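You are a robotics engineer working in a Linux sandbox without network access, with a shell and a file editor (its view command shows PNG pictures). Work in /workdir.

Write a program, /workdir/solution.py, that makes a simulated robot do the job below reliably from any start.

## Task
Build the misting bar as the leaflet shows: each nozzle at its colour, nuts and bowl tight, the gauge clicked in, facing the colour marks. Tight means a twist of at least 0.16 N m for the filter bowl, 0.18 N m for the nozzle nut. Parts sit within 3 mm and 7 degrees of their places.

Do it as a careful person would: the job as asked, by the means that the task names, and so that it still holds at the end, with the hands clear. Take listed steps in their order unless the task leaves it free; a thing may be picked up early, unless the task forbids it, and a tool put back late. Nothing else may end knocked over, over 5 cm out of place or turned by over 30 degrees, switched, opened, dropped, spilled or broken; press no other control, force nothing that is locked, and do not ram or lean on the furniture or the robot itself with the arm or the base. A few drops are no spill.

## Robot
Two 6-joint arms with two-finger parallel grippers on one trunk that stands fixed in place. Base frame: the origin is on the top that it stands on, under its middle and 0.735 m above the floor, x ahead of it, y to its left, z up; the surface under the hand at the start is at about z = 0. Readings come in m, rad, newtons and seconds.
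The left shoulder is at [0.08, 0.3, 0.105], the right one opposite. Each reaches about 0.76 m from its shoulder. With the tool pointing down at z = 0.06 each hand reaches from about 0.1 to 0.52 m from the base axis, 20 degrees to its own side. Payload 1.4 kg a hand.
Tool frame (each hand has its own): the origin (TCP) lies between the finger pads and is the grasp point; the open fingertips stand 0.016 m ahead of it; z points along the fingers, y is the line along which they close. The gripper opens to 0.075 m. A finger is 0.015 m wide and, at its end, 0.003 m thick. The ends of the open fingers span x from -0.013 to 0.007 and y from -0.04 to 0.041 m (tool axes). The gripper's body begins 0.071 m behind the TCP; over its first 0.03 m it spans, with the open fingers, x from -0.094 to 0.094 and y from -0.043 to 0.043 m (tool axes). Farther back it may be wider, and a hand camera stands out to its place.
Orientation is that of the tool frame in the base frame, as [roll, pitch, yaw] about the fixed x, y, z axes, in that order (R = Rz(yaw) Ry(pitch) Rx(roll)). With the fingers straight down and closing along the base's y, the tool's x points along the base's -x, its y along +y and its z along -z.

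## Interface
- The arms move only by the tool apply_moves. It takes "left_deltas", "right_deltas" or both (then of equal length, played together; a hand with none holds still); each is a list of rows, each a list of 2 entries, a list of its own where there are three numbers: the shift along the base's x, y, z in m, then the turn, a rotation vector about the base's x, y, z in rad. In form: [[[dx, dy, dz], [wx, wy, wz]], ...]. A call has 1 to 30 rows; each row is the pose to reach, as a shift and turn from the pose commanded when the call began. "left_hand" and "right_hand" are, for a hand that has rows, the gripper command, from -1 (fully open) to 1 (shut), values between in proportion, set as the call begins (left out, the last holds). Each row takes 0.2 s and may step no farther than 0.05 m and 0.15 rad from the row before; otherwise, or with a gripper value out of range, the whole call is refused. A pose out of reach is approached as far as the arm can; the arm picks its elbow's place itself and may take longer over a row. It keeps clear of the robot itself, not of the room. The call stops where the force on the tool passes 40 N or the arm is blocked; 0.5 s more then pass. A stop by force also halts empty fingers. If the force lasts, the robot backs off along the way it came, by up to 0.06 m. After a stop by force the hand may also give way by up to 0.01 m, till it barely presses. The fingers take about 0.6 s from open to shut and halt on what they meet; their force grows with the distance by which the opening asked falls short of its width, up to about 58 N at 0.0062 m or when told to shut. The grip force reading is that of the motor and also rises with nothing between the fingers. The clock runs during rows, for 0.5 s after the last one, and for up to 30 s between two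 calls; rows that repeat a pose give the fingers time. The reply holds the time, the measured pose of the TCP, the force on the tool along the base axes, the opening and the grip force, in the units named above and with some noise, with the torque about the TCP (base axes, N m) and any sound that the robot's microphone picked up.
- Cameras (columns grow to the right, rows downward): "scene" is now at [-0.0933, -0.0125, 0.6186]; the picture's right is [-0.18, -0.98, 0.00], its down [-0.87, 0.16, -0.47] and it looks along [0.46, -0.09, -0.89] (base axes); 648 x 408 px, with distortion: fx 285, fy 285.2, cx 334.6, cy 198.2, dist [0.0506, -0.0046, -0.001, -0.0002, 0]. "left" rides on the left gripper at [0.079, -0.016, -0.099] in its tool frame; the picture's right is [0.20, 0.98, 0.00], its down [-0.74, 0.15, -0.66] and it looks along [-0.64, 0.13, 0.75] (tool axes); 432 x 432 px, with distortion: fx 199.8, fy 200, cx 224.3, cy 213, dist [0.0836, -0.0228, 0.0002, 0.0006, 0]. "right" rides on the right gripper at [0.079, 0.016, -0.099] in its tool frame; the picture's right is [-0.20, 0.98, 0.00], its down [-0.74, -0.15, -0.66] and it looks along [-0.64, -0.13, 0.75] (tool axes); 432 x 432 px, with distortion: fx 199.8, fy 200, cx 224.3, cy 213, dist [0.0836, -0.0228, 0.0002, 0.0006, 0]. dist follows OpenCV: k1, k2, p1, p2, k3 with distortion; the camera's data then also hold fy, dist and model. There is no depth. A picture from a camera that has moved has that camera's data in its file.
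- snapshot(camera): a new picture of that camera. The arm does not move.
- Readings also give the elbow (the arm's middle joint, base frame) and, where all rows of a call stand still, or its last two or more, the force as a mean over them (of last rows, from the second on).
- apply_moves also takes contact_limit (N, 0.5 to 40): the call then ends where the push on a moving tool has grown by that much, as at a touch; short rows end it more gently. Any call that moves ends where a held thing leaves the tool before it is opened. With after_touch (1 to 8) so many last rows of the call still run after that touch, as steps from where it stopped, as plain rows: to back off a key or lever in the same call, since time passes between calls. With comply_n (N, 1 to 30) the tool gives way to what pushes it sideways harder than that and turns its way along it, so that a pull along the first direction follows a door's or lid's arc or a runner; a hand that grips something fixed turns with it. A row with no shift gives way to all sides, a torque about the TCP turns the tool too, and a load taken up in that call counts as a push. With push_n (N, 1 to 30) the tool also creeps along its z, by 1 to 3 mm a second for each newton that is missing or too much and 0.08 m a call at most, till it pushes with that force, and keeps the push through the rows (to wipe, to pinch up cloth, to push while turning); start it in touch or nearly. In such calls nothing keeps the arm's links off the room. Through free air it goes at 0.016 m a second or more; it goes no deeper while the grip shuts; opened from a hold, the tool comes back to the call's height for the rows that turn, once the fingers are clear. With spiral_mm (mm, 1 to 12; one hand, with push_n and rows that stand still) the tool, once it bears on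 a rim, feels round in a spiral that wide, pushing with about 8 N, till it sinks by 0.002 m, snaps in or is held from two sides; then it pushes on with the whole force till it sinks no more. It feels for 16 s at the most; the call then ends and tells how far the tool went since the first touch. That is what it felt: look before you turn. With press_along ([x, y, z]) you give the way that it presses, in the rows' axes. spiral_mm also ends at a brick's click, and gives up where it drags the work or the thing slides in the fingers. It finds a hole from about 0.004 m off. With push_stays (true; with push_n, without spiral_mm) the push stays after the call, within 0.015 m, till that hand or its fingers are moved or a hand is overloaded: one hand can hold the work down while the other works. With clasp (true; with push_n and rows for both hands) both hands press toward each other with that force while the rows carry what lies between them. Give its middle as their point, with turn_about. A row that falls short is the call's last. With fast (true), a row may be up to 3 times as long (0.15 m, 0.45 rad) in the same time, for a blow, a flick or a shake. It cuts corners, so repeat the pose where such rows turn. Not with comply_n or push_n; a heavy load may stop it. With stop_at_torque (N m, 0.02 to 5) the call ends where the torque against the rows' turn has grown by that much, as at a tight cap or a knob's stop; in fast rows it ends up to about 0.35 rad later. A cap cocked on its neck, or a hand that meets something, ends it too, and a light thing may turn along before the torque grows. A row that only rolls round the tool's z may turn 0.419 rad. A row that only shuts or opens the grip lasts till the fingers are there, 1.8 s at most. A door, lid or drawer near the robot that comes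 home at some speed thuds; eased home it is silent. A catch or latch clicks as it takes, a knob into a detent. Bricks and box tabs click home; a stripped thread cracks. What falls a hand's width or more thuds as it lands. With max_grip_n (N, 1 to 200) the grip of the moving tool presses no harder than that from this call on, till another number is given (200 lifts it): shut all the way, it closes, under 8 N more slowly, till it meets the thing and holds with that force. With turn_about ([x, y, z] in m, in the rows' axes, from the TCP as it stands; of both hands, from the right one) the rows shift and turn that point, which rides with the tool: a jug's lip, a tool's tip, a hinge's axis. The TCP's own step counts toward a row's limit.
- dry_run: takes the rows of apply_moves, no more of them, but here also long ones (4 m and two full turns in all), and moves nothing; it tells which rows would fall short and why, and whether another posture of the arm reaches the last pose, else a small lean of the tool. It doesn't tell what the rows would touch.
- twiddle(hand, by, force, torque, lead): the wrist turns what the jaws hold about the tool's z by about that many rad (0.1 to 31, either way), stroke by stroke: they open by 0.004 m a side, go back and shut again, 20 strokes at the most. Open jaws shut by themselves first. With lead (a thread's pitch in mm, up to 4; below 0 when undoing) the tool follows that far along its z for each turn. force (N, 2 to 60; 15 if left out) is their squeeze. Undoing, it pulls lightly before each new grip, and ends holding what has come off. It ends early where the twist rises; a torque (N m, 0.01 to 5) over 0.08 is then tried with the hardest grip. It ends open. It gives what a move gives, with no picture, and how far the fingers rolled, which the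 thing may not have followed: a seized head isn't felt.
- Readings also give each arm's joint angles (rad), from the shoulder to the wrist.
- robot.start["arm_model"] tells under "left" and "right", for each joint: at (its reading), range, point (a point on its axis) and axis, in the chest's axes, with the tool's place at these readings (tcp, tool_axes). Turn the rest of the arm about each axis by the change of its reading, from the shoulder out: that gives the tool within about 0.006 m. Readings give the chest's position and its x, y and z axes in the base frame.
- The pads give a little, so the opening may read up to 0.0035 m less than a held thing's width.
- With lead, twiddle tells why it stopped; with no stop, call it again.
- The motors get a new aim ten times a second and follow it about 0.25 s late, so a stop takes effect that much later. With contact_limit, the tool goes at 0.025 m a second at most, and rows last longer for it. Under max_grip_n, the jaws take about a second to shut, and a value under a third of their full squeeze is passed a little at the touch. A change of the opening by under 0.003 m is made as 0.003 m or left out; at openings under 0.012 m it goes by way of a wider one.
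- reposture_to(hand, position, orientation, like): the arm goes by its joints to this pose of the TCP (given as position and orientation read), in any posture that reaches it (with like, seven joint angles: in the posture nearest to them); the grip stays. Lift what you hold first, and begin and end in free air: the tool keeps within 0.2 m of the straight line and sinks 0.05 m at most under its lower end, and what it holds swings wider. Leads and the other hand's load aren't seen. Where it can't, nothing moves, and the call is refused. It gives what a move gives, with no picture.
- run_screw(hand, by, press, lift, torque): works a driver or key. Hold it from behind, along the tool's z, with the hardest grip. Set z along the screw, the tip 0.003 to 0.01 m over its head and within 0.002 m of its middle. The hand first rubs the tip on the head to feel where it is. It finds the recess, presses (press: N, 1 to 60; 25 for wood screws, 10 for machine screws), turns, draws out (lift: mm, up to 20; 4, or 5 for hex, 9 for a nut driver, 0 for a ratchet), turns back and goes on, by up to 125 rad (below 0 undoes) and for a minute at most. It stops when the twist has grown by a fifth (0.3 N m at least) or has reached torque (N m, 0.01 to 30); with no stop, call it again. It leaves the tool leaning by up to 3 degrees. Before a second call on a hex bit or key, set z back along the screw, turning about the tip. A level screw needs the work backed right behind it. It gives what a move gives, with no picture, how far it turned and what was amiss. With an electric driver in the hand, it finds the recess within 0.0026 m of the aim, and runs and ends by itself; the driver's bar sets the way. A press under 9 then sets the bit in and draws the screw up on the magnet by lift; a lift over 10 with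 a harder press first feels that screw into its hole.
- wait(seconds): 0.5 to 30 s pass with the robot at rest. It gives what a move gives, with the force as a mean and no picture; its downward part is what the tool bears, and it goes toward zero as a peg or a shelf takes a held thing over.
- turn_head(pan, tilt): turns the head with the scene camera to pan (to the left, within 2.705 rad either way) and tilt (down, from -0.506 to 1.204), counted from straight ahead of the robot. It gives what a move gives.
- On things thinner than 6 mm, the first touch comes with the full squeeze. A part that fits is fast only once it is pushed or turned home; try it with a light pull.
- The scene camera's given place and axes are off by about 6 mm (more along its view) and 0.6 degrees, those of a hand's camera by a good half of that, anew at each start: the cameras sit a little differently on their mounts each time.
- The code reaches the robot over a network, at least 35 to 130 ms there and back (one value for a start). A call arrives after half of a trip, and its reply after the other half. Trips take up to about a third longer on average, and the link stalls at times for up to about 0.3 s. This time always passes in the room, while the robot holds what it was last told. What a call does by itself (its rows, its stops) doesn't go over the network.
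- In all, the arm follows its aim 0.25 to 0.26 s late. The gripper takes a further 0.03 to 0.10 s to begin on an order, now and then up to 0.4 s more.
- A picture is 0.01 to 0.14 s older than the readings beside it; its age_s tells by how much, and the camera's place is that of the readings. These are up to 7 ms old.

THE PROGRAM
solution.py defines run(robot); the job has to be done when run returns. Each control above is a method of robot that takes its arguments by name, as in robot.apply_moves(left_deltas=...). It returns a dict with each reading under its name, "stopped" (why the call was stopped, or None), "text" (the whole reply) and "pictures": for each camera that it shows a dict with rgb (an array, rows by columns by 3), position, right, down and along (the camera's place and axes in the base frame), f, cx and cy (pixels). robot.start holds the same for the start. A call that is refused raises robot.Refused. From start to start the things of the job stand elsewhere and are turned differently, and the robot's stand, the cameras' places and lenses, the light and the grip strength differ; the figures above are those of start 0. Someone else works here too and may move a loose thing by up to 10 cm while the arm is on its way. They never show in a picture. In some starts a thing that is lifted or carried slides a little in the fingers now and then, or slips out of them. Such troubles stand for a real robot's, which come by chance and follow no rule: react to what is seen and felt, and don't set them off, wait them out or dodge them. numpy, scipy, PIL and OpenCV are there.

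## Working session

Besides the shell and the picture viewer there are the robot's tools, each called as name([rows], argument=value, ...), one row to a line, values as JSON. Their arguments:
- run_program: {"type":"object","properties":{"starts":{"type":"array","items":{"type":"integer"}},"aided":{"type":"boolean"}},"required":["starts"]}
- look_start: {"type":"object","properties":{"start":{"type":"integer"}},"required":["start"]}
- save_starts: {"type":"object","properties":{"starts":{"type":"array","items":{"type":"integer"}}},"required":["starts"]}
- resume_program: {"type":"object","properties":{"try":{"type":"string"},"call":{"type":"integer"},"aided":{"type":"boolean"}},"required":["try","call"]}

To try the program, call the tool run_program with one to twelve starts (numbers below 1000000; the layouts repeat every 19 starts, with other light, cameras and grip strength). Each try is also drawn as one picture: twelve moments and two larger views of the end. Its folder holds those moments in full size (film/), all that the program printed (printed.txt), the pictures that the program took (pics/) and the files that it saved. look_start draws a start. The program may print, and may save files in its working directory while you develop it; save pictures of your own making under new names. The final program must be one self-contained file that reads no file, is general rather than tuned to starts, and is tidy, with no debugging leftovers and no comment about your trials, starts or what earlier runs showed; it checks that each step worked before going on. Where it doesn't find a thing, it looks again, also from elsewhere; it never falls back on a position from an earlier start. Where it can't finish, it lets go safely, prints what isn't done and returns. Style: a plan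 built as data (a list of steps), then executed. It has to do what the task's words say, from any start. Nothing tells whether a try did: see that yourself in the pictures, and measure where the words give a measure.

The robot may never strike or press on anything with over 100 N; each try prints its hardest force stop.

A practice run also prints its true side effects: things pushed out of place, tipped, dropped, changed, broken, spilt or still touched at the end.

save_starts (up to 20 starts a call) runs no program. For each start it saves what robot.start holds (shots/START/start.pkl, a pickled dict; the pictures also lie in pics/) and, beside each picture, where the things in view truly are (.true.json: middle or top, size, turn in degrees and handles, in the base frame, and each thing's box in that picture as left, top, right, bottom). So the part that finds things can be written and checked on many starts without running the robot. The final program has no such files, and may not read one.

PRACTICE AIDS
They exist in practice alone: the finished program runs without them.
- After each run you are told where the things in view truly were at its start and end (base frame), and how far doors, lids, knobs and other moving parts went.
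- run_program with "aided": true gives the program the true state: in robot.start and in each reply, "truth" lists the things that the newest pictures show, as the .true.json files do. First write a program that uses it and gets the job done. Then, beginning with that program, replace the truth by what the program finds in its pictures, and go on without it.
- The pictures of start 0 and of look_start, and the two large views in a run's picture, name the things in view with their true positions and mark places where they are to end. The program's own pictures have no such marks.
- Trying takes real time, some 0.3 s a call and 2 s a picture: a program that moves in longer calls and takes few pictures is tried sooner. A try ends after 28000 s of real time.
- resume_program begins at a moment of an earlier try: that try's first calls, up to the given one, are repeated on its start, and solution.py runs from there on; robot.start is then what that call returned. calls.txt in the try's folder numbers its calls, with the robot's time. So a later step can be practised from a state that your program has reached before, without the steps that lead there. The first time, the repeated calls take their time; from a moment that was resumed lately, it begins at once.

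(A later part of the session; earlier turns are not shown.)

```bash
cd /workdir; wc -l src/*.py; cat src/m1_geometry.py src/m3_models.py
```

```text
    69 src/devtrace.py
   144 src/m1_geometry.py
   356 src/m2_vision.py
   141 src/m3_models.py
    77 src/m4_rig.py
   294 src/m5_find.py
   189 src/m6_arm.py
   246 src/m7_plan.py
   247 src/m8_bench.py
   209 src/m9_scout.py
   323 src/ma_hands.py
   140 src/mb_job.py
  2435 total
import functools
import itertools
from dataclasses import dataclass

import cv2
import numpy as np
from scipy.spatial import ConvexHull
from scipy.spatial.transform import Rotation

# ---------------------------------------------------------------- geometry

X, Y, Z = np.eye(3)
MM = 1e-3
DEG = np.pi / 180
norm = np.linalg.norm


def unit(v):
    return v / np.maximum(norm(v, axis=-1, keepdims=True), 1e-12)


def rot(w):
    """Rotation matrix of a rotation vector (or of each in a stack)."""
    return Rotation.from_rotvec(w).as_matrix()


def rotvec(R):
    return Rotation.from_matrix(R).as_rotvec()


def about(axis, angle):
    return rot(np.multiply.outer(angle, axis))


def angle_between(a, b):
    return np.arctan2(norm(np.cross(a, b), axis=-1), (a * b).sum(-1))


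def turn_onto(a, b):
    """The least rotation that takes direction a to direction b."""
    axis = np.cross(a, b)
    return about(unit(axis) if norm(axis) > 1e-9 else frame_on(a)[:, 0], angle_between(a, b))


def frame_on(axis):
    u = unit(np.cross(axis, X if abs(axis[0]) < 0.9 else Y))
    return np.array([u, np.cross(axis, u), axis]).T


class Pose:
    """A rigid placement, or a stack of them."""

    def __init__(self, p=(0, 0, 0), R=None):
        self.p = np.array(p, float)
        self.R = np.eye(3) if R is None else R

    def __matmul__(self, other):
        return Pose(self.p + (self.R @ other.p[..., None])[..., 0], self.R @ other.R)

    def __call__(self, points):
        points = np.asarray(points)
        origin = self.p if points.ndim == 1 else self.p[..., None, :]
        return origin + points @ np.swapaxes(self.R, -1, -2)

    def __getitem__(self, i):
        return Pose(self.p[i], self.R[i])

    @property
    def inv(self):
        Rt = np.swapaxes(self.R, -1, -2)
        return Pose(-(Rt @ self.p[..., None])[..., 0], Rt)

    @property
    def axis(self):
        return self.R[..., 2]

    def shifted(self, d):
        p = self.p + d
        return Pose(p, np.broadcast_to(self.R, p.shape + (3,)).copy())

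    def nudged(self, x):
        return Pose(self.p + x[:3], rot(x[3:]) @ self.R)

    def turned(self, R, centre):
        return Pose(centre + R @ (self.p - centre), R @ self.R)

    def minus(self, other):
        return np.concatenate([self.p - other.p, rotvec(self.R @ np.swapaxes(other.R, -1, -2))], -1)


# ---------------------------------------------------------------- arm kinematics

SIDE = {"left": 1, "right": -1}
LIMITS = np.array([[-2.5, 2.5], [-1.536, 2.059], [0.45, 3.054], [-1.536, 1.536], [0.3, 2.84], [-2.059, 2.059]])
UPPER_ARM, FOREARM, WRIST = 0.264, np.array([0.245, 0, 0.06]), 0.074
FLANGE = np.array([[0, 0, 1.0], [0, 1, 0], [-1, 0, 0]])
TCP = np.array([0.044, 0, 0.1663])
DOWN = np.diag([-1.0, 1, -1])
SHOULDER = np.eye(6)[1]


def shoulder(hand):
    return np.array([0.06, 0.3 * SIDE[hand], 0.105])


def chain(hand, q):
    """Tool pose at joint angles q, with the places of shoulder, elbow, forearm end and wrist."""
    s, q = SIDE[hand], np.moveaxis(q, -1, 0)
    R = about(Z, -s * q[0])
    links = [shoulder(hand) + R @ (0.02 * X)]
    for angle, link in ((q[1], UPPER_ARM * Z), (q[2] - np.pi / 2, FOREARM), (q[3], WRIST * X)):
        R = R @ about(Y, angle)
        links.append(links[-1] + R @ link)
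    R = R @ about(Z, s * (q[4] - np.pi / 2)) @ about(X, -s * q[5]) @ FLANGE
    return Pose(links[-1] + R @ TCP, R), links


def forward(hand, q):
    return chain(hand, q)[0]


def inverse(hand, pose):
    """Joint angles of a tool pose; NaN where the arm is too short."""
    s = SIDE[hand]
    w = pose.p - pose.R @ TCP - shoulder(hand)
    swing = np.arctan2(w[..., 1], w[..., 0])
    M = about(Z, -swing) @ pose.R @ FLANGE.T
    pitch = np.arctan2(-M[..., 2, 0], M[..., 0, 0])
    yaw = np.arcsin(np.clip(M[..., 1, 0], -1, 1))
    roll = np.arctan2(-M[..., 1, 2], M[..., 1, 1])
    u = np.hypot(w[..., 0], w[..., 1]) - 0.02 - WRIST * np.cos(pitch)
    v = w[..., 2] + WRIST * np.sin(pitch)
    fore = norm(FOREARM)
    with np.errstate(invalid="ignore"):
        bend = np.arccos((u * u + v * v - UPPER_ARM**2 - fore**2) / (2 * UPPER_ARM * fore))
    q2 = np.arctan2(u, v) - np.arctan2(fore * np.sin(bend), UPPER_ARM + fore * np.cos(bend))
    q3 = bend + np.arctan2(FOREARM[2], FOREARM[0])
    q4 = (pitch - q2 - q3 + 1.5 * np.pi) % (2 * np.pi) - np.pi
    return np.stack([-s * swing, q2, q3, q4, np.pi / 2 + s * yaw, -s * roll], -1)


def joint_room(q):
    """How far the joints stay from their nearest limit; negative when out of reach."""
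    return np.nan_to_num(np.minimum(q - LIMITS[:, 0], LIMITS[:, 1] - q).min(-1), nan=-1.0)
from m2_vision import *  # dev

# ---------------------------------------------------------------- the kit and the robot as solids (mm)

MARKS = ("red", "yellow", "green", "blue")
PORT_Y = (0, -56, -112, -168)
PORT_TOP, GAUGE_Y, GAUGE_TOP, FILTER_Y = 79, 60.1, 74.5, 128.1
NOZZLE_RACK = [(-130.3, -387 + 50 * i, 21.6) for i in range(4)]
STRAINER_RACK = [(-130.3, 213.3 + 50 * i, 29.7) for i in range(4)]
GAUGE_BLOCK = (89.3, 258, 26.2)
TABLE_X, TABLE_Y = (-445, 355), (-655, 525)


def bar_model(marks=MARKS):
    """The bar. Its origin is on the table under the nozzle port next to the gauge; the marks lie toward -x."""
    pieces = box((-50.6, 39.2), (-201.7, 178), (9, 19.4), "plate")
    pieces += lathe([(-201.3, -184, 29.5, 29.5, "pipe"), (-184, 158.1, 25.1, 25.1, "pipe"),
                     (158.1, 164.2, 23.8, 23.8, "orange"), (164.2, 186, 17.5, 13.3, "orange")], (0, 0, 43), Y)
    for y, colour in zip(PORT_Y, marks):
        pieces += box((-47.3, -23.4), (y - 21, y + 21), (19.4, 19.5), colour)
        pieces += lathe([(29.2, 60.8, 30.3, 30, "pipe"), (60.8, PORT_TOP, 18.9, 18.9, "pipe"),
                         (PORT_TOP, PORT_TOP + 0.05, 12.1, 12.1, "bore")], (0, y, 0))
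    pieces += lathe([(45, 59.3, 21.9, 21.9, "pipe"), (59.3, GAUGE_TOP, 17.7, 17.7, "blue"),
                     (GAUGE_TOP, GAUGE_TOP + 0.05, 8.4, 8.4, "pit")], (0, GAUGE_Y, 0))
    pieces += lathe([(21.3, 65.7, 44.1, 49, "black"), (65.7, 67, 44.7, 46.2, "seal"),
                     (67, PORT_TOP, 34.6, 34.6, "black"), (PORT_TOP, PORT_TOP + 0.05, 24.5, 24.5, "pit")],
                    (0, FILTER_Y, 0))
    for y in (88, -28, -140):
        pieces += box((-16.5, 16.5), (y - 4.4, y + 4.4), (19.4, 48), "black")
    return Model(pieces)


def board_model():
    """The work board with its racks and the gauge's block, in the frame of a bar that lies in its middle."""
    pieces = box((-185.3, 142.6), (-441.2, 417.2), (0, 9), "wood")
    for holes, margin, bore in ((NOZZLE_RACK, (12, 16), 6.7), (STRAINER_RACK, (12, 16), 12.3),
                                ([GAUGE_BLOCK], (12, 16), 9.3)):
        (x, first, top), last = holes[0], holes[-1][1]
        pieces += box((x - margin[0], x + margin[0]), (first - margin[1], last + margin[1]), (9, top), "rack")
        for _, y, _ in holes:
            pieces += lathe([(top, top + 0.05, bore, bore, "hole")], (x, y, 0))
    return Model(pieces)


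def surroundings_model():
    """The leaflet on its stand and the end of the table where other things are kept, in the board's frame."""
    outline = ((160, 0), (160, 14), (250, 272), (362, 272), (362, 0))
    return Model(hull([(x, y, z) for y in (-227, 203) for x, z in outline], "unknown")
                 + box((-200, 130), (TABLE_Y[0], -480), (0, 60), "unknown"))


def backdrop_model():
    """The walls at two edges of the table and the floor beyond the other two, in the board's frame."""
    (near, far), (right, left), wide = TABLE_X, TABLE_Y, (-2000, 2000)
    return Model(box((far, 2000), wide, (-9, 900), "unknown") + box(wide, (left, 2000), (-9, 900), "unknown")
                 + box((-2000, near), wide, (-9, 1), "unknown") + box(wide, (-2000, right), (-9, 1), "unknown"))


def stand_model():
    """The robot's column and the feet of its arms."""
    pieces = lathe([(0, 30, 125, 125, "unknown"), (30, 500, 70, 70, "unknown")], (-15, 0, 0))
    for y in (-300, 300):
        pieces += box((18, 102), (y - 106, y + 106), (0, 12), "unknown")
        pieces += lathe([(0, 150, 84, 84, "unknown")], (60, y, 0))
    return Model(pieces)


FINGER_SECTIONS = [[(x, y, 16) for x in (-4.4, 6.4) for y in (0, 2.6)],
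                   [(x, y, -10.7) for x in (-31, 6.7) for y in (0.3, 7.2)],
                   [(x, y, -36) for x in (-56, 6.8) for y in (3, 17.5)],
                   [(x, y, -68) for x in (-88, 10) for y in (3, 32)]]


def hand_model(width):
    """The gripper at this opening. Only the ends of the fingers are true enough to be fitted to pictures."""
    pieces = box((-96, 6), (-62, 62), (-150, -64), "unknown")
    for side in (-1, 1):
        for near, far, material in zip(FINGER_SECTIONS, FINGER_SECTIONS[1:], ("finger", "finger", "unknown")):
            pieces += hull([(x, side * (width / MM / 2 + y), z) for x, y, z in near + far], material)
    return Model(pieces)


def limb_model(hand, q, with_hand):
    """An arm as rough rods."""
    tool, links = chain(hand, q)
    ends = links + [tool([-0.044, 0, -0.09])]
    rods = [(a, b, 105) for a, b in zip(ends, ends[1:])][:4 if with_hand else 2]
    if with_hand:
        rods += [(tool([-0.04, 0, -0.11]), tool([-0.03, 0, -0.03]), 170),
                 (tool([-0.02, 0, -0.04]), tool([-0.005, 0, 0.0]), 120),
                 (tool([0, 0, -0.12]), tool([0.085, 0, -0.1]), 65)]
    return Model([piece for a, b, d in rods
                  for piece in lathe([(-25, norm(b - a) / MM + 25, d, d, "unknown")], a / MM, unit(b - a))])


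@dataclass(eq=False)
class Kind:
    """A kind of part. Its frame stands on the middle of its foot, with z up as it goes on the bar.

    shade: the materials by which it is spotted. rests: the ways it can lie, as tips about y in degrees.
    holds: (width, level, how far the fingertips may pass that level), for fingers that close along its y.
    parkings: (tip, by how much it may lean when let go) for putting it down. squeeze: the grip force for it.
    sockets: the mouths of its holes on the board, and sunk: how deep it stands in them."""
    name: str
    model: Model
    shade: tuple
    rests: tuple
    holds: tuple
    parkings: tuple
    squeeze: float
    sockets: tuple = ()
    sunk: float = 0.0
    round: bool = True


def nozzle_kind(colour):
    shape = [(0, 3.7, 4.8, 4.8), (3.7, 6.7, 17.8, 17.8), (6.7, 25.2, 11.7, 11.7), (25.2, 30.8, 11.7, 7)]
    return Kind(colour + " nozzle", Model(lathe([row + (colour,) for row in shape])), (colour,), (0, 30, 99),
                ((11.7, 18, (7, 4)),), ((99, 20),), 20, tuple(NOZZLE_RACK), 3.7)


PALE, DARK = ("white", "mesh"), ("black",)
NOZZLES = {colour: nozzle_kind(colour) for colour in MARKS}
STRAINER = Kind("strainer", Model(lathe([(0, 1.5, 7.5, 10.3, "gauze"), (1.5, 16.5, 10.3, 10.3, "gauze"),
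                                         (16.5, 20.7, 17.8, 17.8, "white"), (20.7, 20.75, 6.5, 6.5, "bore")])),
                PALE, (0, 39, 76, 180), ((17.8, 18.6, (5.5, 3.5, 1.8)),), ((76, 20),), 15,
                tuple(STRAINER_RACK), 16.5)
NUT = Kind("nut", Model(lathe([(0.45, 0.5, 20, 20, "pit"), (0.5, 17.2, 29, 29, "black"),
                               (17.2, 20.3, 29, 26.6, "black"), (20.3, 20.35, 12.8, 12.8, "pit")])),
           DARK, (0, 28, 90, 180), ((28.5, 11, (7, 4)),), ((0, 25), (90, 10)), 20)
SCREEN = Kind("screen", Model(lathe([(0, 0.5, 22.4, 22.4, "mesh"), (0.5, 5, 22.9, 22.9, "band"),
                                     (5, 24.2, 22.4, 22.4, "mesh"), (24.2, 28.8, 22.9, 22.9, "band"),
                                     (28.8, 48, 22.4, 22.4, "mesh"), (48, 52.5, 22.9, 22.9, "band"),
                                     (52.5, 53, 22.4, 22.4, "mesh")])),
              PALE, (0, 90), ((22.6, 42, (12, 6)),), ((0, 10), (90, 20)), 15)
BOWL = Kind("bowl", Model(lathe([(-0.05, 0, 36.8, 36.8, "pit"), (0, 15.6, 48.9, 48.9, "black"),
                                 (15.6, 58.5, 42.5, 40.4, "glass")])),
            DARK, (0, 93, 180), ((48.5, 9, (6,)), (41.5, 34, (12,))), ((0, 20), (93, 20)), 20)
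GAUGE = Kind("gauge", Model(lathe([(0, 14, 8, 8, "brass"), (14, 24, 13.9, 13.9, "brass")])
                            + lathe([(-10.05, -10, 38, 38, "white"), (-10, 10, 41.6, 41.6, "black")], (0, 0, 43.7), X)),
             DARK, (0, -90, 90), ((41.6, 43.7, (10, 6)),), ((-90, 20),), 30, (GAUGE_BLOCK,), 11.7, round=False)
```

```bash
cd /workdir; cat src/m6_arm.py
```

```text
from m5_find import *  # dev

# ---------------------------------------------------------------- driving a soft arm

class Setback(Exception):
    """Something did not go as planned; the step is tried again from what the cameras show."""

    def __init__(self, what, place=None, bar_moved=False):
        super().__init__(what)
        self.place, self.bar_moved = place, bar_moved


def subdivided(hand, path, shift, turn):
    """The joint path with points put in so that the tool steps no farther than this."""
    while True:
        tools = forward(hand, path)
        steps = np.maximum(norm(np.diff(tools.p, axis=0), axis=1) / shift,
                           norm(rotvec(tools.R[1:] @ np.swapaxes(tools.R[:-1], 1, 2)), axis=1) / turn)
        steps = np.maximum(steps, abs(np.diff(path, axis=0)).max(1) / (1.5 * turn))
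        if steps.max() <= 1:
            return path
        path = np.concatenate([path[:1]] + [np.linspace(a, b, int(n) + 2)[1:] for a, b, n in zip(path, path[1:], steps)])


def paced(hand, path, pace):
    """Points along a joint path, one for each row, that start briskly and ease to a stop."""
    path = subdivided(hand, path, 0.01, 0.03)
    tools = forward(hand, path)
    steps = np.maximum(norm(np.diff(tools.p, axis=0), axis=1) / 0.045,
                       norm(rotvec(tools.R[1:] @ np.swapaxes(tools.R[:-1], 1, 2)), axis=1) / 0.135)
    along = np.r_[0, np.cumsum(np.maximum(steps, abs(np.diff(path, axis=0)).max(1) / 0.2) + 1e-9)]
    left, step = [0.0], 0.06
    while left[-1] < along[-1]:
        left.append(left[-1] + min(step, pace, 0.6 * (along[-1] - left[-1]) + 0.3))
        step *= 2.2
    marks = along[-1] * (1 - np.array(left[::-1]) / left[-1])
    return np.stack([np.interp(marks, along, joint) for joint in path.T], 1)


class Arm:
    """One arm: its readings, its last command, and moves that allow for the friction and play of its joints."""

    PLAY = np.array([0.17, 0.08, 0.02, 0.03, 0.12, 0.09]) * DEG
    LAG = np.array([0.007, 0.018, 0.017, 0.015, 0.015, 0.015])
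    STIFFNESS = np.array([80.0, 80, 80, 10, 10, 10])
    DITHER = np.r_[np.repeat(np.linspace(1.5, 0.6, 6) * (-1.0) ** np.arange(6), 2), 0]
    OPEN = 0.075

    def __init__(self, robot, hand):
        self.robot, self.hand = robot, hand
        self.note(robot.start)
        self.aim, self.aim_known, self.play = self.q, False, np.zeros(6)
        self.rig = Rig(hand, self.reading.inv @ View(robot.start["pictures"][hand]).pose)
        self.sightings, self.finger_sightings = {}, {}
        self.part = self.in_hand = self.as_gripped = self.holding = None

    def note(self, reply):
        def read(name):
            return np.array(reply[f"{self.hand}_{name}"])

        self.reading = Pose(read("position"), Rotation.from_euler("xyz", read("orientation")).as_matrix())
        joints, solved = np.delete(read("joint angles"), 2), inverse(self.hand, self.reading)
        self.q = solved if abs(solved - joints).max() < 0.006 else joints
        self.width, self.force, self.moment = float(read("width")), read("wrist_force"), read("moment")
        self.text = reply.get("text", "")
        return reply

    @property
    def links(self):
        return self.q - self.play

    @property
    def tool(self):
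        return self.rig.tool(self.links)

    def anchor(self, q=None):
        """Gives the arm an absolute command, so that later rows start from a known pose. Needs free air."""
        q = self.q if q is None else q
        pose = forward(self.hand, q)
        self.note(self.robot.reposture_to(hand=self.hand, position=pose.p.tolist(), like=np.insert(q, 2, 0).tolist(),
                                          orientation=Rotation.from_matrix(pose.R).as_euler("xyz").tolist()))
        self.aim, self.aim_known = q, True

    def _take_up_play(self, before, aims):
        q, play, travel = before, self.play, 0
        for aim in aims:
            step = np.clip(q, aim - self.LAG, aim + self.LAG) - q
            q, play, travel = q + step, np.clip(play + step, -self.PLAY, self.PLAY), travel + abs(step)
        self.play = np.where(travel > 0.01, play, np.clip(self.play + self.q - before, -self.PLAY, self.PLAY))

    def send(self, aims, width=None, **options):
        """Commands these joint angles, one row each. Returns why the arm stopped early, or None."""
        aims = np.clip(aims, LIMITS[:, 0] - 0.02, LIMITS[:, 1] + 0.02)
        aims = subdivided(self.hand, np.vstack([self.aim, aims]), 0.049, 0.148)[1:]
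        if width is not None:
            options[f"{self.hand}_hand"] = float(np.clip(1 - 2 * width / self.OPEN, -1, 1))
        for rows in np.array_split(aims, (len(aims) + 29) // 30):
            before, origin, poses = self.q, forward(self.hand, self.aim), forward(self.hand, rows)
            deltas = poses.minus(origin).reshape(-1, 2, 3).tolist()
            reply = self.note(self.robot.apply_moves(**{f"{self.hand}_deltas": deltas}, **options))
            self.aim = rows[-1]
            self._take_up_play(before, rows)
            record(self)  # dev
            if reply["stopped"] or "out of reach" in self.text:
                self.aim, self.aim_known = self.q, False
                return reply["stopped"] or "out of reach"
        return None

    def follow(self, path, pace=1.0, push=None, **options):
        """Takes the links through these joint angles, leading each joint by what its friction holds back.

        push: a force to exert meanwhile, and the point of the tool where it acts."""
        path = paced(self.hand, np.vstack([self.links, path]), pace)
        lean = np.clip((self.aim - self.q) / self.LAG, -1, 1)
        slack, aims = self.aim - self.links - (self.LAG + self.PLAY) * lean, []
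        for before, q in zip(path, path[1:]):
            lean = np.clip(lean + (q - before) / 0.003, -1, 1)
            slack = slack * np.clip(1 - abs(q - before) / 0.01, 0, 1)
            aims.append(q + (self.LAG + self.PLAY) * lean + slack + (self.strain(q, *push) if push else 0))
        return self.send(np.array(aims), **options)

    def strain(self, q, force, point):
        """How far the command must lie beyond the joints for a point of the tool to exert this force."""
        return force @ self.rig.slopes(q, point) / self.STIFFNESS

    def line(self, start, goal):
        """Joint angles along the straight way between two tool poses, as far as it is in reach."""
        change = goal.minus(start)
        share = np.linspace(0, 1, int(max(norm(change[:3]) / 0.006, norm(change[3:]) / 0.05)) + 2)[:, None]
        path = self.rig.joints(Pose(start.p + share * change[:3], rot(share * change[3:]) @ start.R))
        return path[np.cumprod(joint_room(path) > -0.01) > 0]

    def rest(self):
        """Takes the strain off the joints."""
        return self.send(self.q[None])

    def grip(self, width, rows=3, **options):
        return self.send(np.tile(self.q, (rows, 1)), width=width, **options)

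    def swing(self, point, height, step=0.004, ease=True):
        """Takes a point of the tool to a height with the shoulder alone, which leaves the other joints undisturbed."""
        change = (self.rig.swung(self.links, point, height) - self.links)[1]
        way = np.sign(change)
        begin = self.q[1] + way * max(way * (self.aim - self.q)[1], 0.75 * self.LAG[1])
        share = np.linspace(0, 1, int(abs(height - self.tool(point)[2]) / step) + 3)[1:]
        aims = np.tile(self.q if ease else self.aim, (len(share), 1))
        aims[:, 1] = begin + change * (1 - (1 - share) ** 1.6)
        return self.send(aims)

    @property
    def bearing(self):
        """Roughly the force with which the shoulder presses down, beyond its friction."""
        return ((self.aim - self.q - self.LAG) * self.STIFFNESS)[1] / norm((self.reading.p - shoulder(self.hand))[:2])

    def sink(self, point, height, force=2.0, tolerance=0.0007):
        """Swings a point of the tool down to a height or until it bears on something. Returns what is left."""
        for stage in range(12):
            above = self.tool(point)[2] - height
            if above < tolerance or stage and self.bearing > force:
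                break
            self.swing(point, height + max(above - 0.007, 0), 0.0025, ease=not stage)
        return self.tool(point)[2] - height

    def miss(self, point, target):
        """How far beside the target a swing would take a point of the tool."""
        return (target - self.rig.tool(self.rig.swung(self.links, point, target[2]))(point))[:2]

    def trim(self, point, target, tolerance, tries=3):
        """Shakes the wrist into the place from which a swing takes a point of the tool to the target."""
        trail = []  # dev
        for _ in range(tries):
            miss = self.miss(point, target)
            trail.append(mm(miss))  # dev
            if norm(miss) < tolerance:
                break
            J = self.rig.slopes(self.rig.swung(self.links, point, target[2]), point)
            J = J[:2] - np.outer(J[:2, 1] / J[2, 1], J[2])
            choices = []
            for joints in ([3], [4], [5], [3, 4], [3, 5], [4, 5]):
                A = J[:, joints]
                change = np.linalg.solve(A.T @ A + 4e-5 * np.eye(len(joints)), A.T @ miss)
                choices.append((norm(miss - A @ change) ** 2 + 1.5e-6 * (A**2).sum() + 1e-4 * change @ change, joints, change))
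            _, joints, change = min(choices, key=lambda c: c[0])
            trail.append(joints)  # dev
            aims = np.tile(self.q, (len(self.DITHER), 1))
            aims[:, joints] = self.links[joints] + change + np.outer(self.DITHER, np.copysign(self.LAG[joints], change))
            self.send(aims)
            self.play[joints] = 0
        log("   trim", *trail, mm(self.miss(point, target)))  # dev
```

```bash
cd /workdir; cat src/m7_plan.py
```

```text
from m6_arm import *  # dev

# ---------------------------------------------------------------- planning: clearances, routes, grasps

@functools.lru_cache(None)
def hand_points(width):
    """Points all over the hand at an opening in mm, and the clearance that each must keep."""
    sections = np.array([(s[0][2], s[0][0], s[3][0], s[0][1], s[3][1]) for s in FINGER_SECTIONS[::-1]], float)
    points = []
    for z in (16, 9, 1, -10, -23, -36, -52, -68):
        back, front, inner, outer = (np.interp(z, sections[:, 0], column) for column in sections.T[1:])
        points += [(x, side * (width / 2 + y), z) for side in (-1, 1) for y in (inner, outer)
                   for x in np.linspace(back, front, int((front - back) / (7 - z / 10)) + 2)]
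    points += itertools.product(np.linspace(-96, 8, 6), np.linspace(-45, 45, 5), [-70])
    points += itertools.product((-96, -44, 8), (-45, 0, 45), (-100, -135, -170))
    points += itertools.product((40, 70, 96), (-36, 0, 36), (-76, -100, -130))
    points = np.array(points) * MM
    return points, np.interp(points[:, 2], [-0.06, 0.016], [6 * MM, 0.3 * MM])


def balls(hand, q):
    """The arm as balls, from the shoulder to the fingertips: centres and radii."""
    tool, (root, elbow, forearm, wrist) = chain(hand, q)
    centres = [root, (2 * root + elbow) / 3, (root + 2 * elbow) / 3, elbow, (elbow + forearm) / 2, forearm, wrist,
               tool([-0.044, 0, -0.1]), tool([0.079, 0, -0.099]), tool([-0.02, 0, -0.04]), tool.p]
    return np.stack(centres, -2), np.array([50, 45, 45, 55, 50, 50, 45, 60, 30, 50, 30]) * MM


@dataclass
class Grasps:
    """The ways to hold a kind of part: tool poses in its frame, with width, tilt from its axis, style and cost."""
    tool: Pose
    width: np.ndarray
    tilt: np.ndarray
    style: np.ndarray
    cost: np.ndarray


@functools.lru_cache(None)
def grasps_of(kind):
    rows, style = [], 0
    for width, level, overs in kind.holds:
        pads = hand_points(round(width))[0]
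        for spin, over in itertools.product((0,) if kind.round else (0, 180), overs):
            style += 1
            for tilt in np.arange(-175, 181, 5) * DEG:
                R = about(Z, spin * DEG) @ about(Y, -tilt) @ DOWN
                tool = Pose(level * MM * Z + R @ np.array([-1, 0, over - 16]) * MM, R)
                if kind.model.distance(tool(pads)).min() > -1.2 * MM:
                    rows.append((tool.p, R, width * MM, tilt, style, 0.5 * (1 - over / overs[0])))
    p, R, *rest = map(np.array, zip(*rows))
    return Grasps(Pose(p, R), *rest)


@dataclass(eq=False)
class Hole:
    """Where a part's foot goes in: the mouth in the frame of a body, how far below the mouth the part is let go,
    and the heights above the mouth at which the foot is lined up."""
    body: Body
    mouth: np.ndarray
    depth: float
    hovers: tuple = (0.004,)


@dataclass(eq=False)
class Station:
    """A pose in which a part is taken or put.

    lift: the straight way up from it. slack: how far the part may lean when let go there.
    tilt: how far the tool may lean from the part's axis. gap: how much wider than the part the fingers open."""
    pose: Pose
    lift: float = 0.02
    slack: float = 0.0
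    tilt: float = np.pi
    cost: float = 0.0
    gap: float = 0.013
    hole: Hole = None


class Planner:
    """Finds clear routes, grasps, and places to put a part down for a better grasp."""

    TRANSIT = 0.075

    def __init__(self, arms):
        self.arms = arms
        self.random = np.random.default_rng(0)

    def room(self, arm, q, width, terrain, load=None, others=True):
        """Clearance to spare in each of these postures, with the points of a load in the tool's frame."""
        points, margins = hand_points(round(width / MM))
        if load is not None:
            points, margins = np.r_[points, load], np.r_[margins, np.zeros(len(load))]
        spare = (terrain.clearance(arm.rig.tool(q)(points)) - margins).min(-1)
        centres, radii = balls(arm.hand, q)
        shell = centres[:, 4:7, None] + 0.055 * np.array([X, Y, -Y, -Z])
        spare = np.minimum(spare, terrain.clearance(shell).min((1, 2)))
        own = norm(centres[:, 7:, None] - centres[:, None, :3], axis=-1) - radii[7:, None] - radii[:3]
        spare = np.minimum(spare, own.min((1, 2)) - 0.007)
        for point, normal in terrain.walls:
            spare = np.minimum(spare, ((point - centres[:, 1:]) @ normal - radii[1:]).min(1) - 0.025)
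        for other in self.arms if others else ():
            if other is not arm:
                spare = np.minimum(spare, self.apart(arm, q, other, other.q) - 0.015)
        return spare

    @staticmethod
    def apart(arm, q, other, other_q):
        """Distance of one arm in each of these postures from the other arm in one posture."""
        centres, radii = balls(arm.hand, q)
        return (norm(centres[:, :, None] - balls(other.hand, other_q)[0], axis=-1) - radii[:, None] - radii).min((1, 2))

    def route(self, arm, goal, width, terrain, load=None):
        """Joint waypoints that take the arm clear of everything to the goal, or None."""
        ends, up = np.array([arm.links, goal]), -SHOULDER
        tools, spare = arm.rig.tool(ends), self.room(arm, ends, width, terrain, load)
        lowest = tools(np.vstack([hand_points(round(width / MM))[0]] + [load] * (load is not None)))[..., 2].min(1)
        lifts = np.maximum(self.TRANSIT - lowest, 0) / norm((tools.p - shoulder(arm.hand))[:, :2], axis=1)
        first, last = ends + np.outer(lifts, up) * (norm((tools.p[1] - tools.p[0])[:2]) > 0.05)
        rises = sorted(itertools.product((0, 0.05, 0.12, 0.22, 0.36, 0.55), repeat=2), key=sum)
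        routes = [[first + a * up, last + b * up, goal] for a, b in rises]
        for _ in range(150):
            a, b = self.random.uniform(0.03, 0.3, 2)
            middle = (first + last) / 2 + 0.2 * up + self.random.normal(0, (0.3, 0.35, 0.35, 0.35, 0.2, 0.4))
            routes.append([ends[0] + a * up, middle, goal + b * up, goal])
        for want in (0.016, 0.007):
            for waypoints in routes:
                path = np.array([ends[0]] + waypoints)
                if joint_room(path[1:-1]).min() < min(joint_room(ends).min(), 0.02):
                    continue
                path = subdivided(arm.hand, path, 0.012, 0.08)
                gone = np.r_[0, np.cumsum(norm(np.diff(forward(arm.hand, path).p, axis=0), axis=1))]
                need = np.minimum(want, np.minimum(spare[0] + 0.1 * gone, spare[1] + 0.1 * (gone[-1] - gone)) - 2 * MM)
                if all((self.room(arm, path[part], width, terrain, load) >= need[part]).all()
                       for part in (slice(0, None, 4), slice(None))):
                    return np.array(waypoints)
        return None

    def rate(self, arm, tools, width, station, terrain, leeway=0.0):
        """Cost of using each of these tool poses at the station; infinite where the arm cannot.

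        leeway, from 0 to 1, eats into the safety margins."""
        cost = np.full(len(tools.p), np.inf)
        i = np.flatnonzero((tools.axis[:, 2] < 0.1 * leeway - 0.35) & (abs(tools.R[:, 2, 1]) < 0.65))
        if not len(i):
            return cost
        q = arm.rig.joints(tools[i])
        reach = np.minimum(joint_room(q), joint_room(arm.rig.joints(tools[i].shifted(station.lift * Z))) + 0.04)
        i, q, reach = (values[reach > 0.09 - 0.05 * leeway] for values in (i, q, reach))
        for each in np.unique(width[i]):
            k = width[i] == each
            spare = self.room(arm, q[k], each + station.gap, terrain, others=False) + 0.002 * leeway
            lean = angle_between(tools.axis[i[k]], -Z)
            cost[i[k]] = (np.where(spare > 0, 0.8 * np.exp(-np.maximum(spare, 0) / 0.002), np.inf)
                          + 1.5 * np.exp(-reach[k] / 0.15) + 0.8 * lean**2 + 3 * tools.R[i[k], 2, 1] ** 2
                          + 0.05 * q[k, 5] ** 2 + 0.5 * (q[k, 4] - np.pi / 2) ** 2)
        return cost

    @staticmethod
    def spins(kind, pose):
        """The poses that are the same to this kind of part, beginning with the one whose y is level."""
        if not kind.round:
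            return Pose(pose.p[None], pose.R[None])
        level = turn_onto(Z, pose.axis) @ about(Z, np.arctan2(pose.axis[1], pose.axis[0]))
        return Pose(np.tile(pose.p, (24, 1)), level @ about(Z, np.arange(24) * np.pi / 12))

    def options(self, arm, kind, station, terrain, leeway):
        """For each grasp of the kind, its least cost at the station and the tool pose that has it."""
        grasps, spins = grasps_of(kind), self.spins(kind, station.pose)
        tools = spins[:, None] @ grasps.tool
        usable = np.broadcast_to(abs(grasps.tilt) <= station.tilt + 1e-6, tools.p.shape[:2])
        cost, widths = np.full(usable.shape, np.inf), np.broadcast_to(grasps.width, usable.shape)
        cost[usable] = self.rate(arm, tools[usable], widths[usable], station, terrain, leeway)
        return cost.min(0), tools[cost.argmin(0), np.arange(cost.shape[1])]

    def first_leg(self, kind, source, goal, tiers, terrain, shunned=(), leeway=0.0):
        """The arm, grasp, tool pose and station of the first carry on the best way from source to goal, or None.

        tiers: groups of stations on the way, each tried only if those before offer no good way.
        shunned: (arm, tool pose) of grasps that have failed."""
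        grasps = grasps_of(kind)
        leaning = abs((grasps.tilt[:, None] - grasps.tilt + np.pi) % (2 * np.pi) - np.pi)
        leaning[grasps.style[:, None] != grasps.style] = np.inf
        stations, takes, puts, leg = [], [], [], None
        for good, tier in zip((3.5, 7.0, np.inf), itertools.chain([[source, goal]], tiers)):
            for station in tier:
                found = [self.options(arm, kind, station, terrain, leeway * (station in (source, goal))) for arm in self.arms]
                penalty = np.where(leaning <= station.slack + 1e-6, 2.5 * np.minimum(leaning, 1), np.inf)
                stations.append(station)
                takes.append(np.array([cost + grasps.cost for cost, _ in found]))
                puts.append(np.array([(cost + penalty).min(1) + station.cost for cost, _ in found]))
                if station is source:
                    tools = [tool for _, tool in found]
                    for arm, tool in shunned:
                        a = self.arms.index(arm)
                        takes[0][a] += 0.7 * (norm(tools[a].minus(tool)[:, 3:], axis=1) < 12 * DEG)
            legs = np.array([[(take + put).min() for put in puts] for take in takes])
            rest = np.where(np.arange(len(stations)) == 1, 0, np.inf)
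            for _ in range(3):
                rest[2:] = (legs + rest).min(1)[2:]
            best = (legs[0] + rest).argmin()
            total = legs[0, best] + rest[best]
            if total < np.inf:
                a, g = np.unravel_index((takes[0] + puts[best]).argmin(), takes[0].shape)
                leg = self.arms[a], g, tools[a][g], stations[best]
                S.total = total  # dev
            if total < good:
                break
        return leg

    def put_pose(self, arm, station, terrain):
        """The best tool pose for putting the held part at the station, or None."""
        kind, in_hand = arm.part.kind, arm.in_hand
        leans = np.arange(-station.slack, station.slack + 1e-6, 5 * DEG)
        tools = self.spins(kind, station.pose)[:, None] @ Pose(np.zeros((len(leans), 3)), about(Y, leans)) @ in_hand.inv
        tools = Pose(tools.p.reshape(-1, 3), tools.R.reshape(-1, 3, 3))
        if not station.hole:
            parts = tools @ in_hand
            tools = tools.shifted((station.pose(kind.model.centre) - parts(kind.model.centre)) * [1, 1, 0])
            points = (tools @ in_hand)(kind.model.points)
            tools = tools.shifted(Z * (terrain.under(points) - points[..., 2]).max(1)[:, None])
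        for leeway in (0.0, 1.0):
            cost = self.rate(arm, tools, np.full(len(tools.p), arm.width), station, terrain, leeway)
            cost += 2.5 * np.tile(abs(leans), len(cost) // len(leans)) + 0.15 * norm(tools.minus(arm.tool)[:, 3:], axis=1)
            if cost.min() < np.inf:
                return tools[cost.argmin()]
        return None

    def stroke(self, kind, foot, terrain):
        """The arm, grip width and tool poses of the best clockwise stroke for screwing a part down, or None."""
        grasps, best = grasps_of(kind), (0, None)
        usable = (grasps.tilt > -1e-6) & (grasps.tilt < 21 * DEG) & (grasps.width == grasps.width[-1])
        for arm, g in itertools.product(self.arms, np.flatnonzero(usable)):
            outward = foot - shoulder(arm.hand)
            yaws = np.arctan2(outward[1], outward[0]) + np.arange(100, -101, -5) * DEG
            tools = Pose(foot, about(Z, yaws)) @ grasps.tool[g]
            q = arm.rig.joints(tools)
            free = joint_room(q) > 0.12
            if free.any():
                free[free] = self.room(arm, q[free], grasps.width[g] + 0.014, terrain, others=False) > 0.004
                run = max(np.split(np.arange(len(q)), np.flatnonzero(~free)), key=len)
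                run = run[free[run]]
                worth = 5 * len(run) - 3 * grasps.tilt[g] / DEG - 200 * grasps.cost[g] + 200
                if len(run) > 8 and worth > best[0]:
                    best = worth, (arm, grasps.width[g], tools[run])
        return best[1]
```

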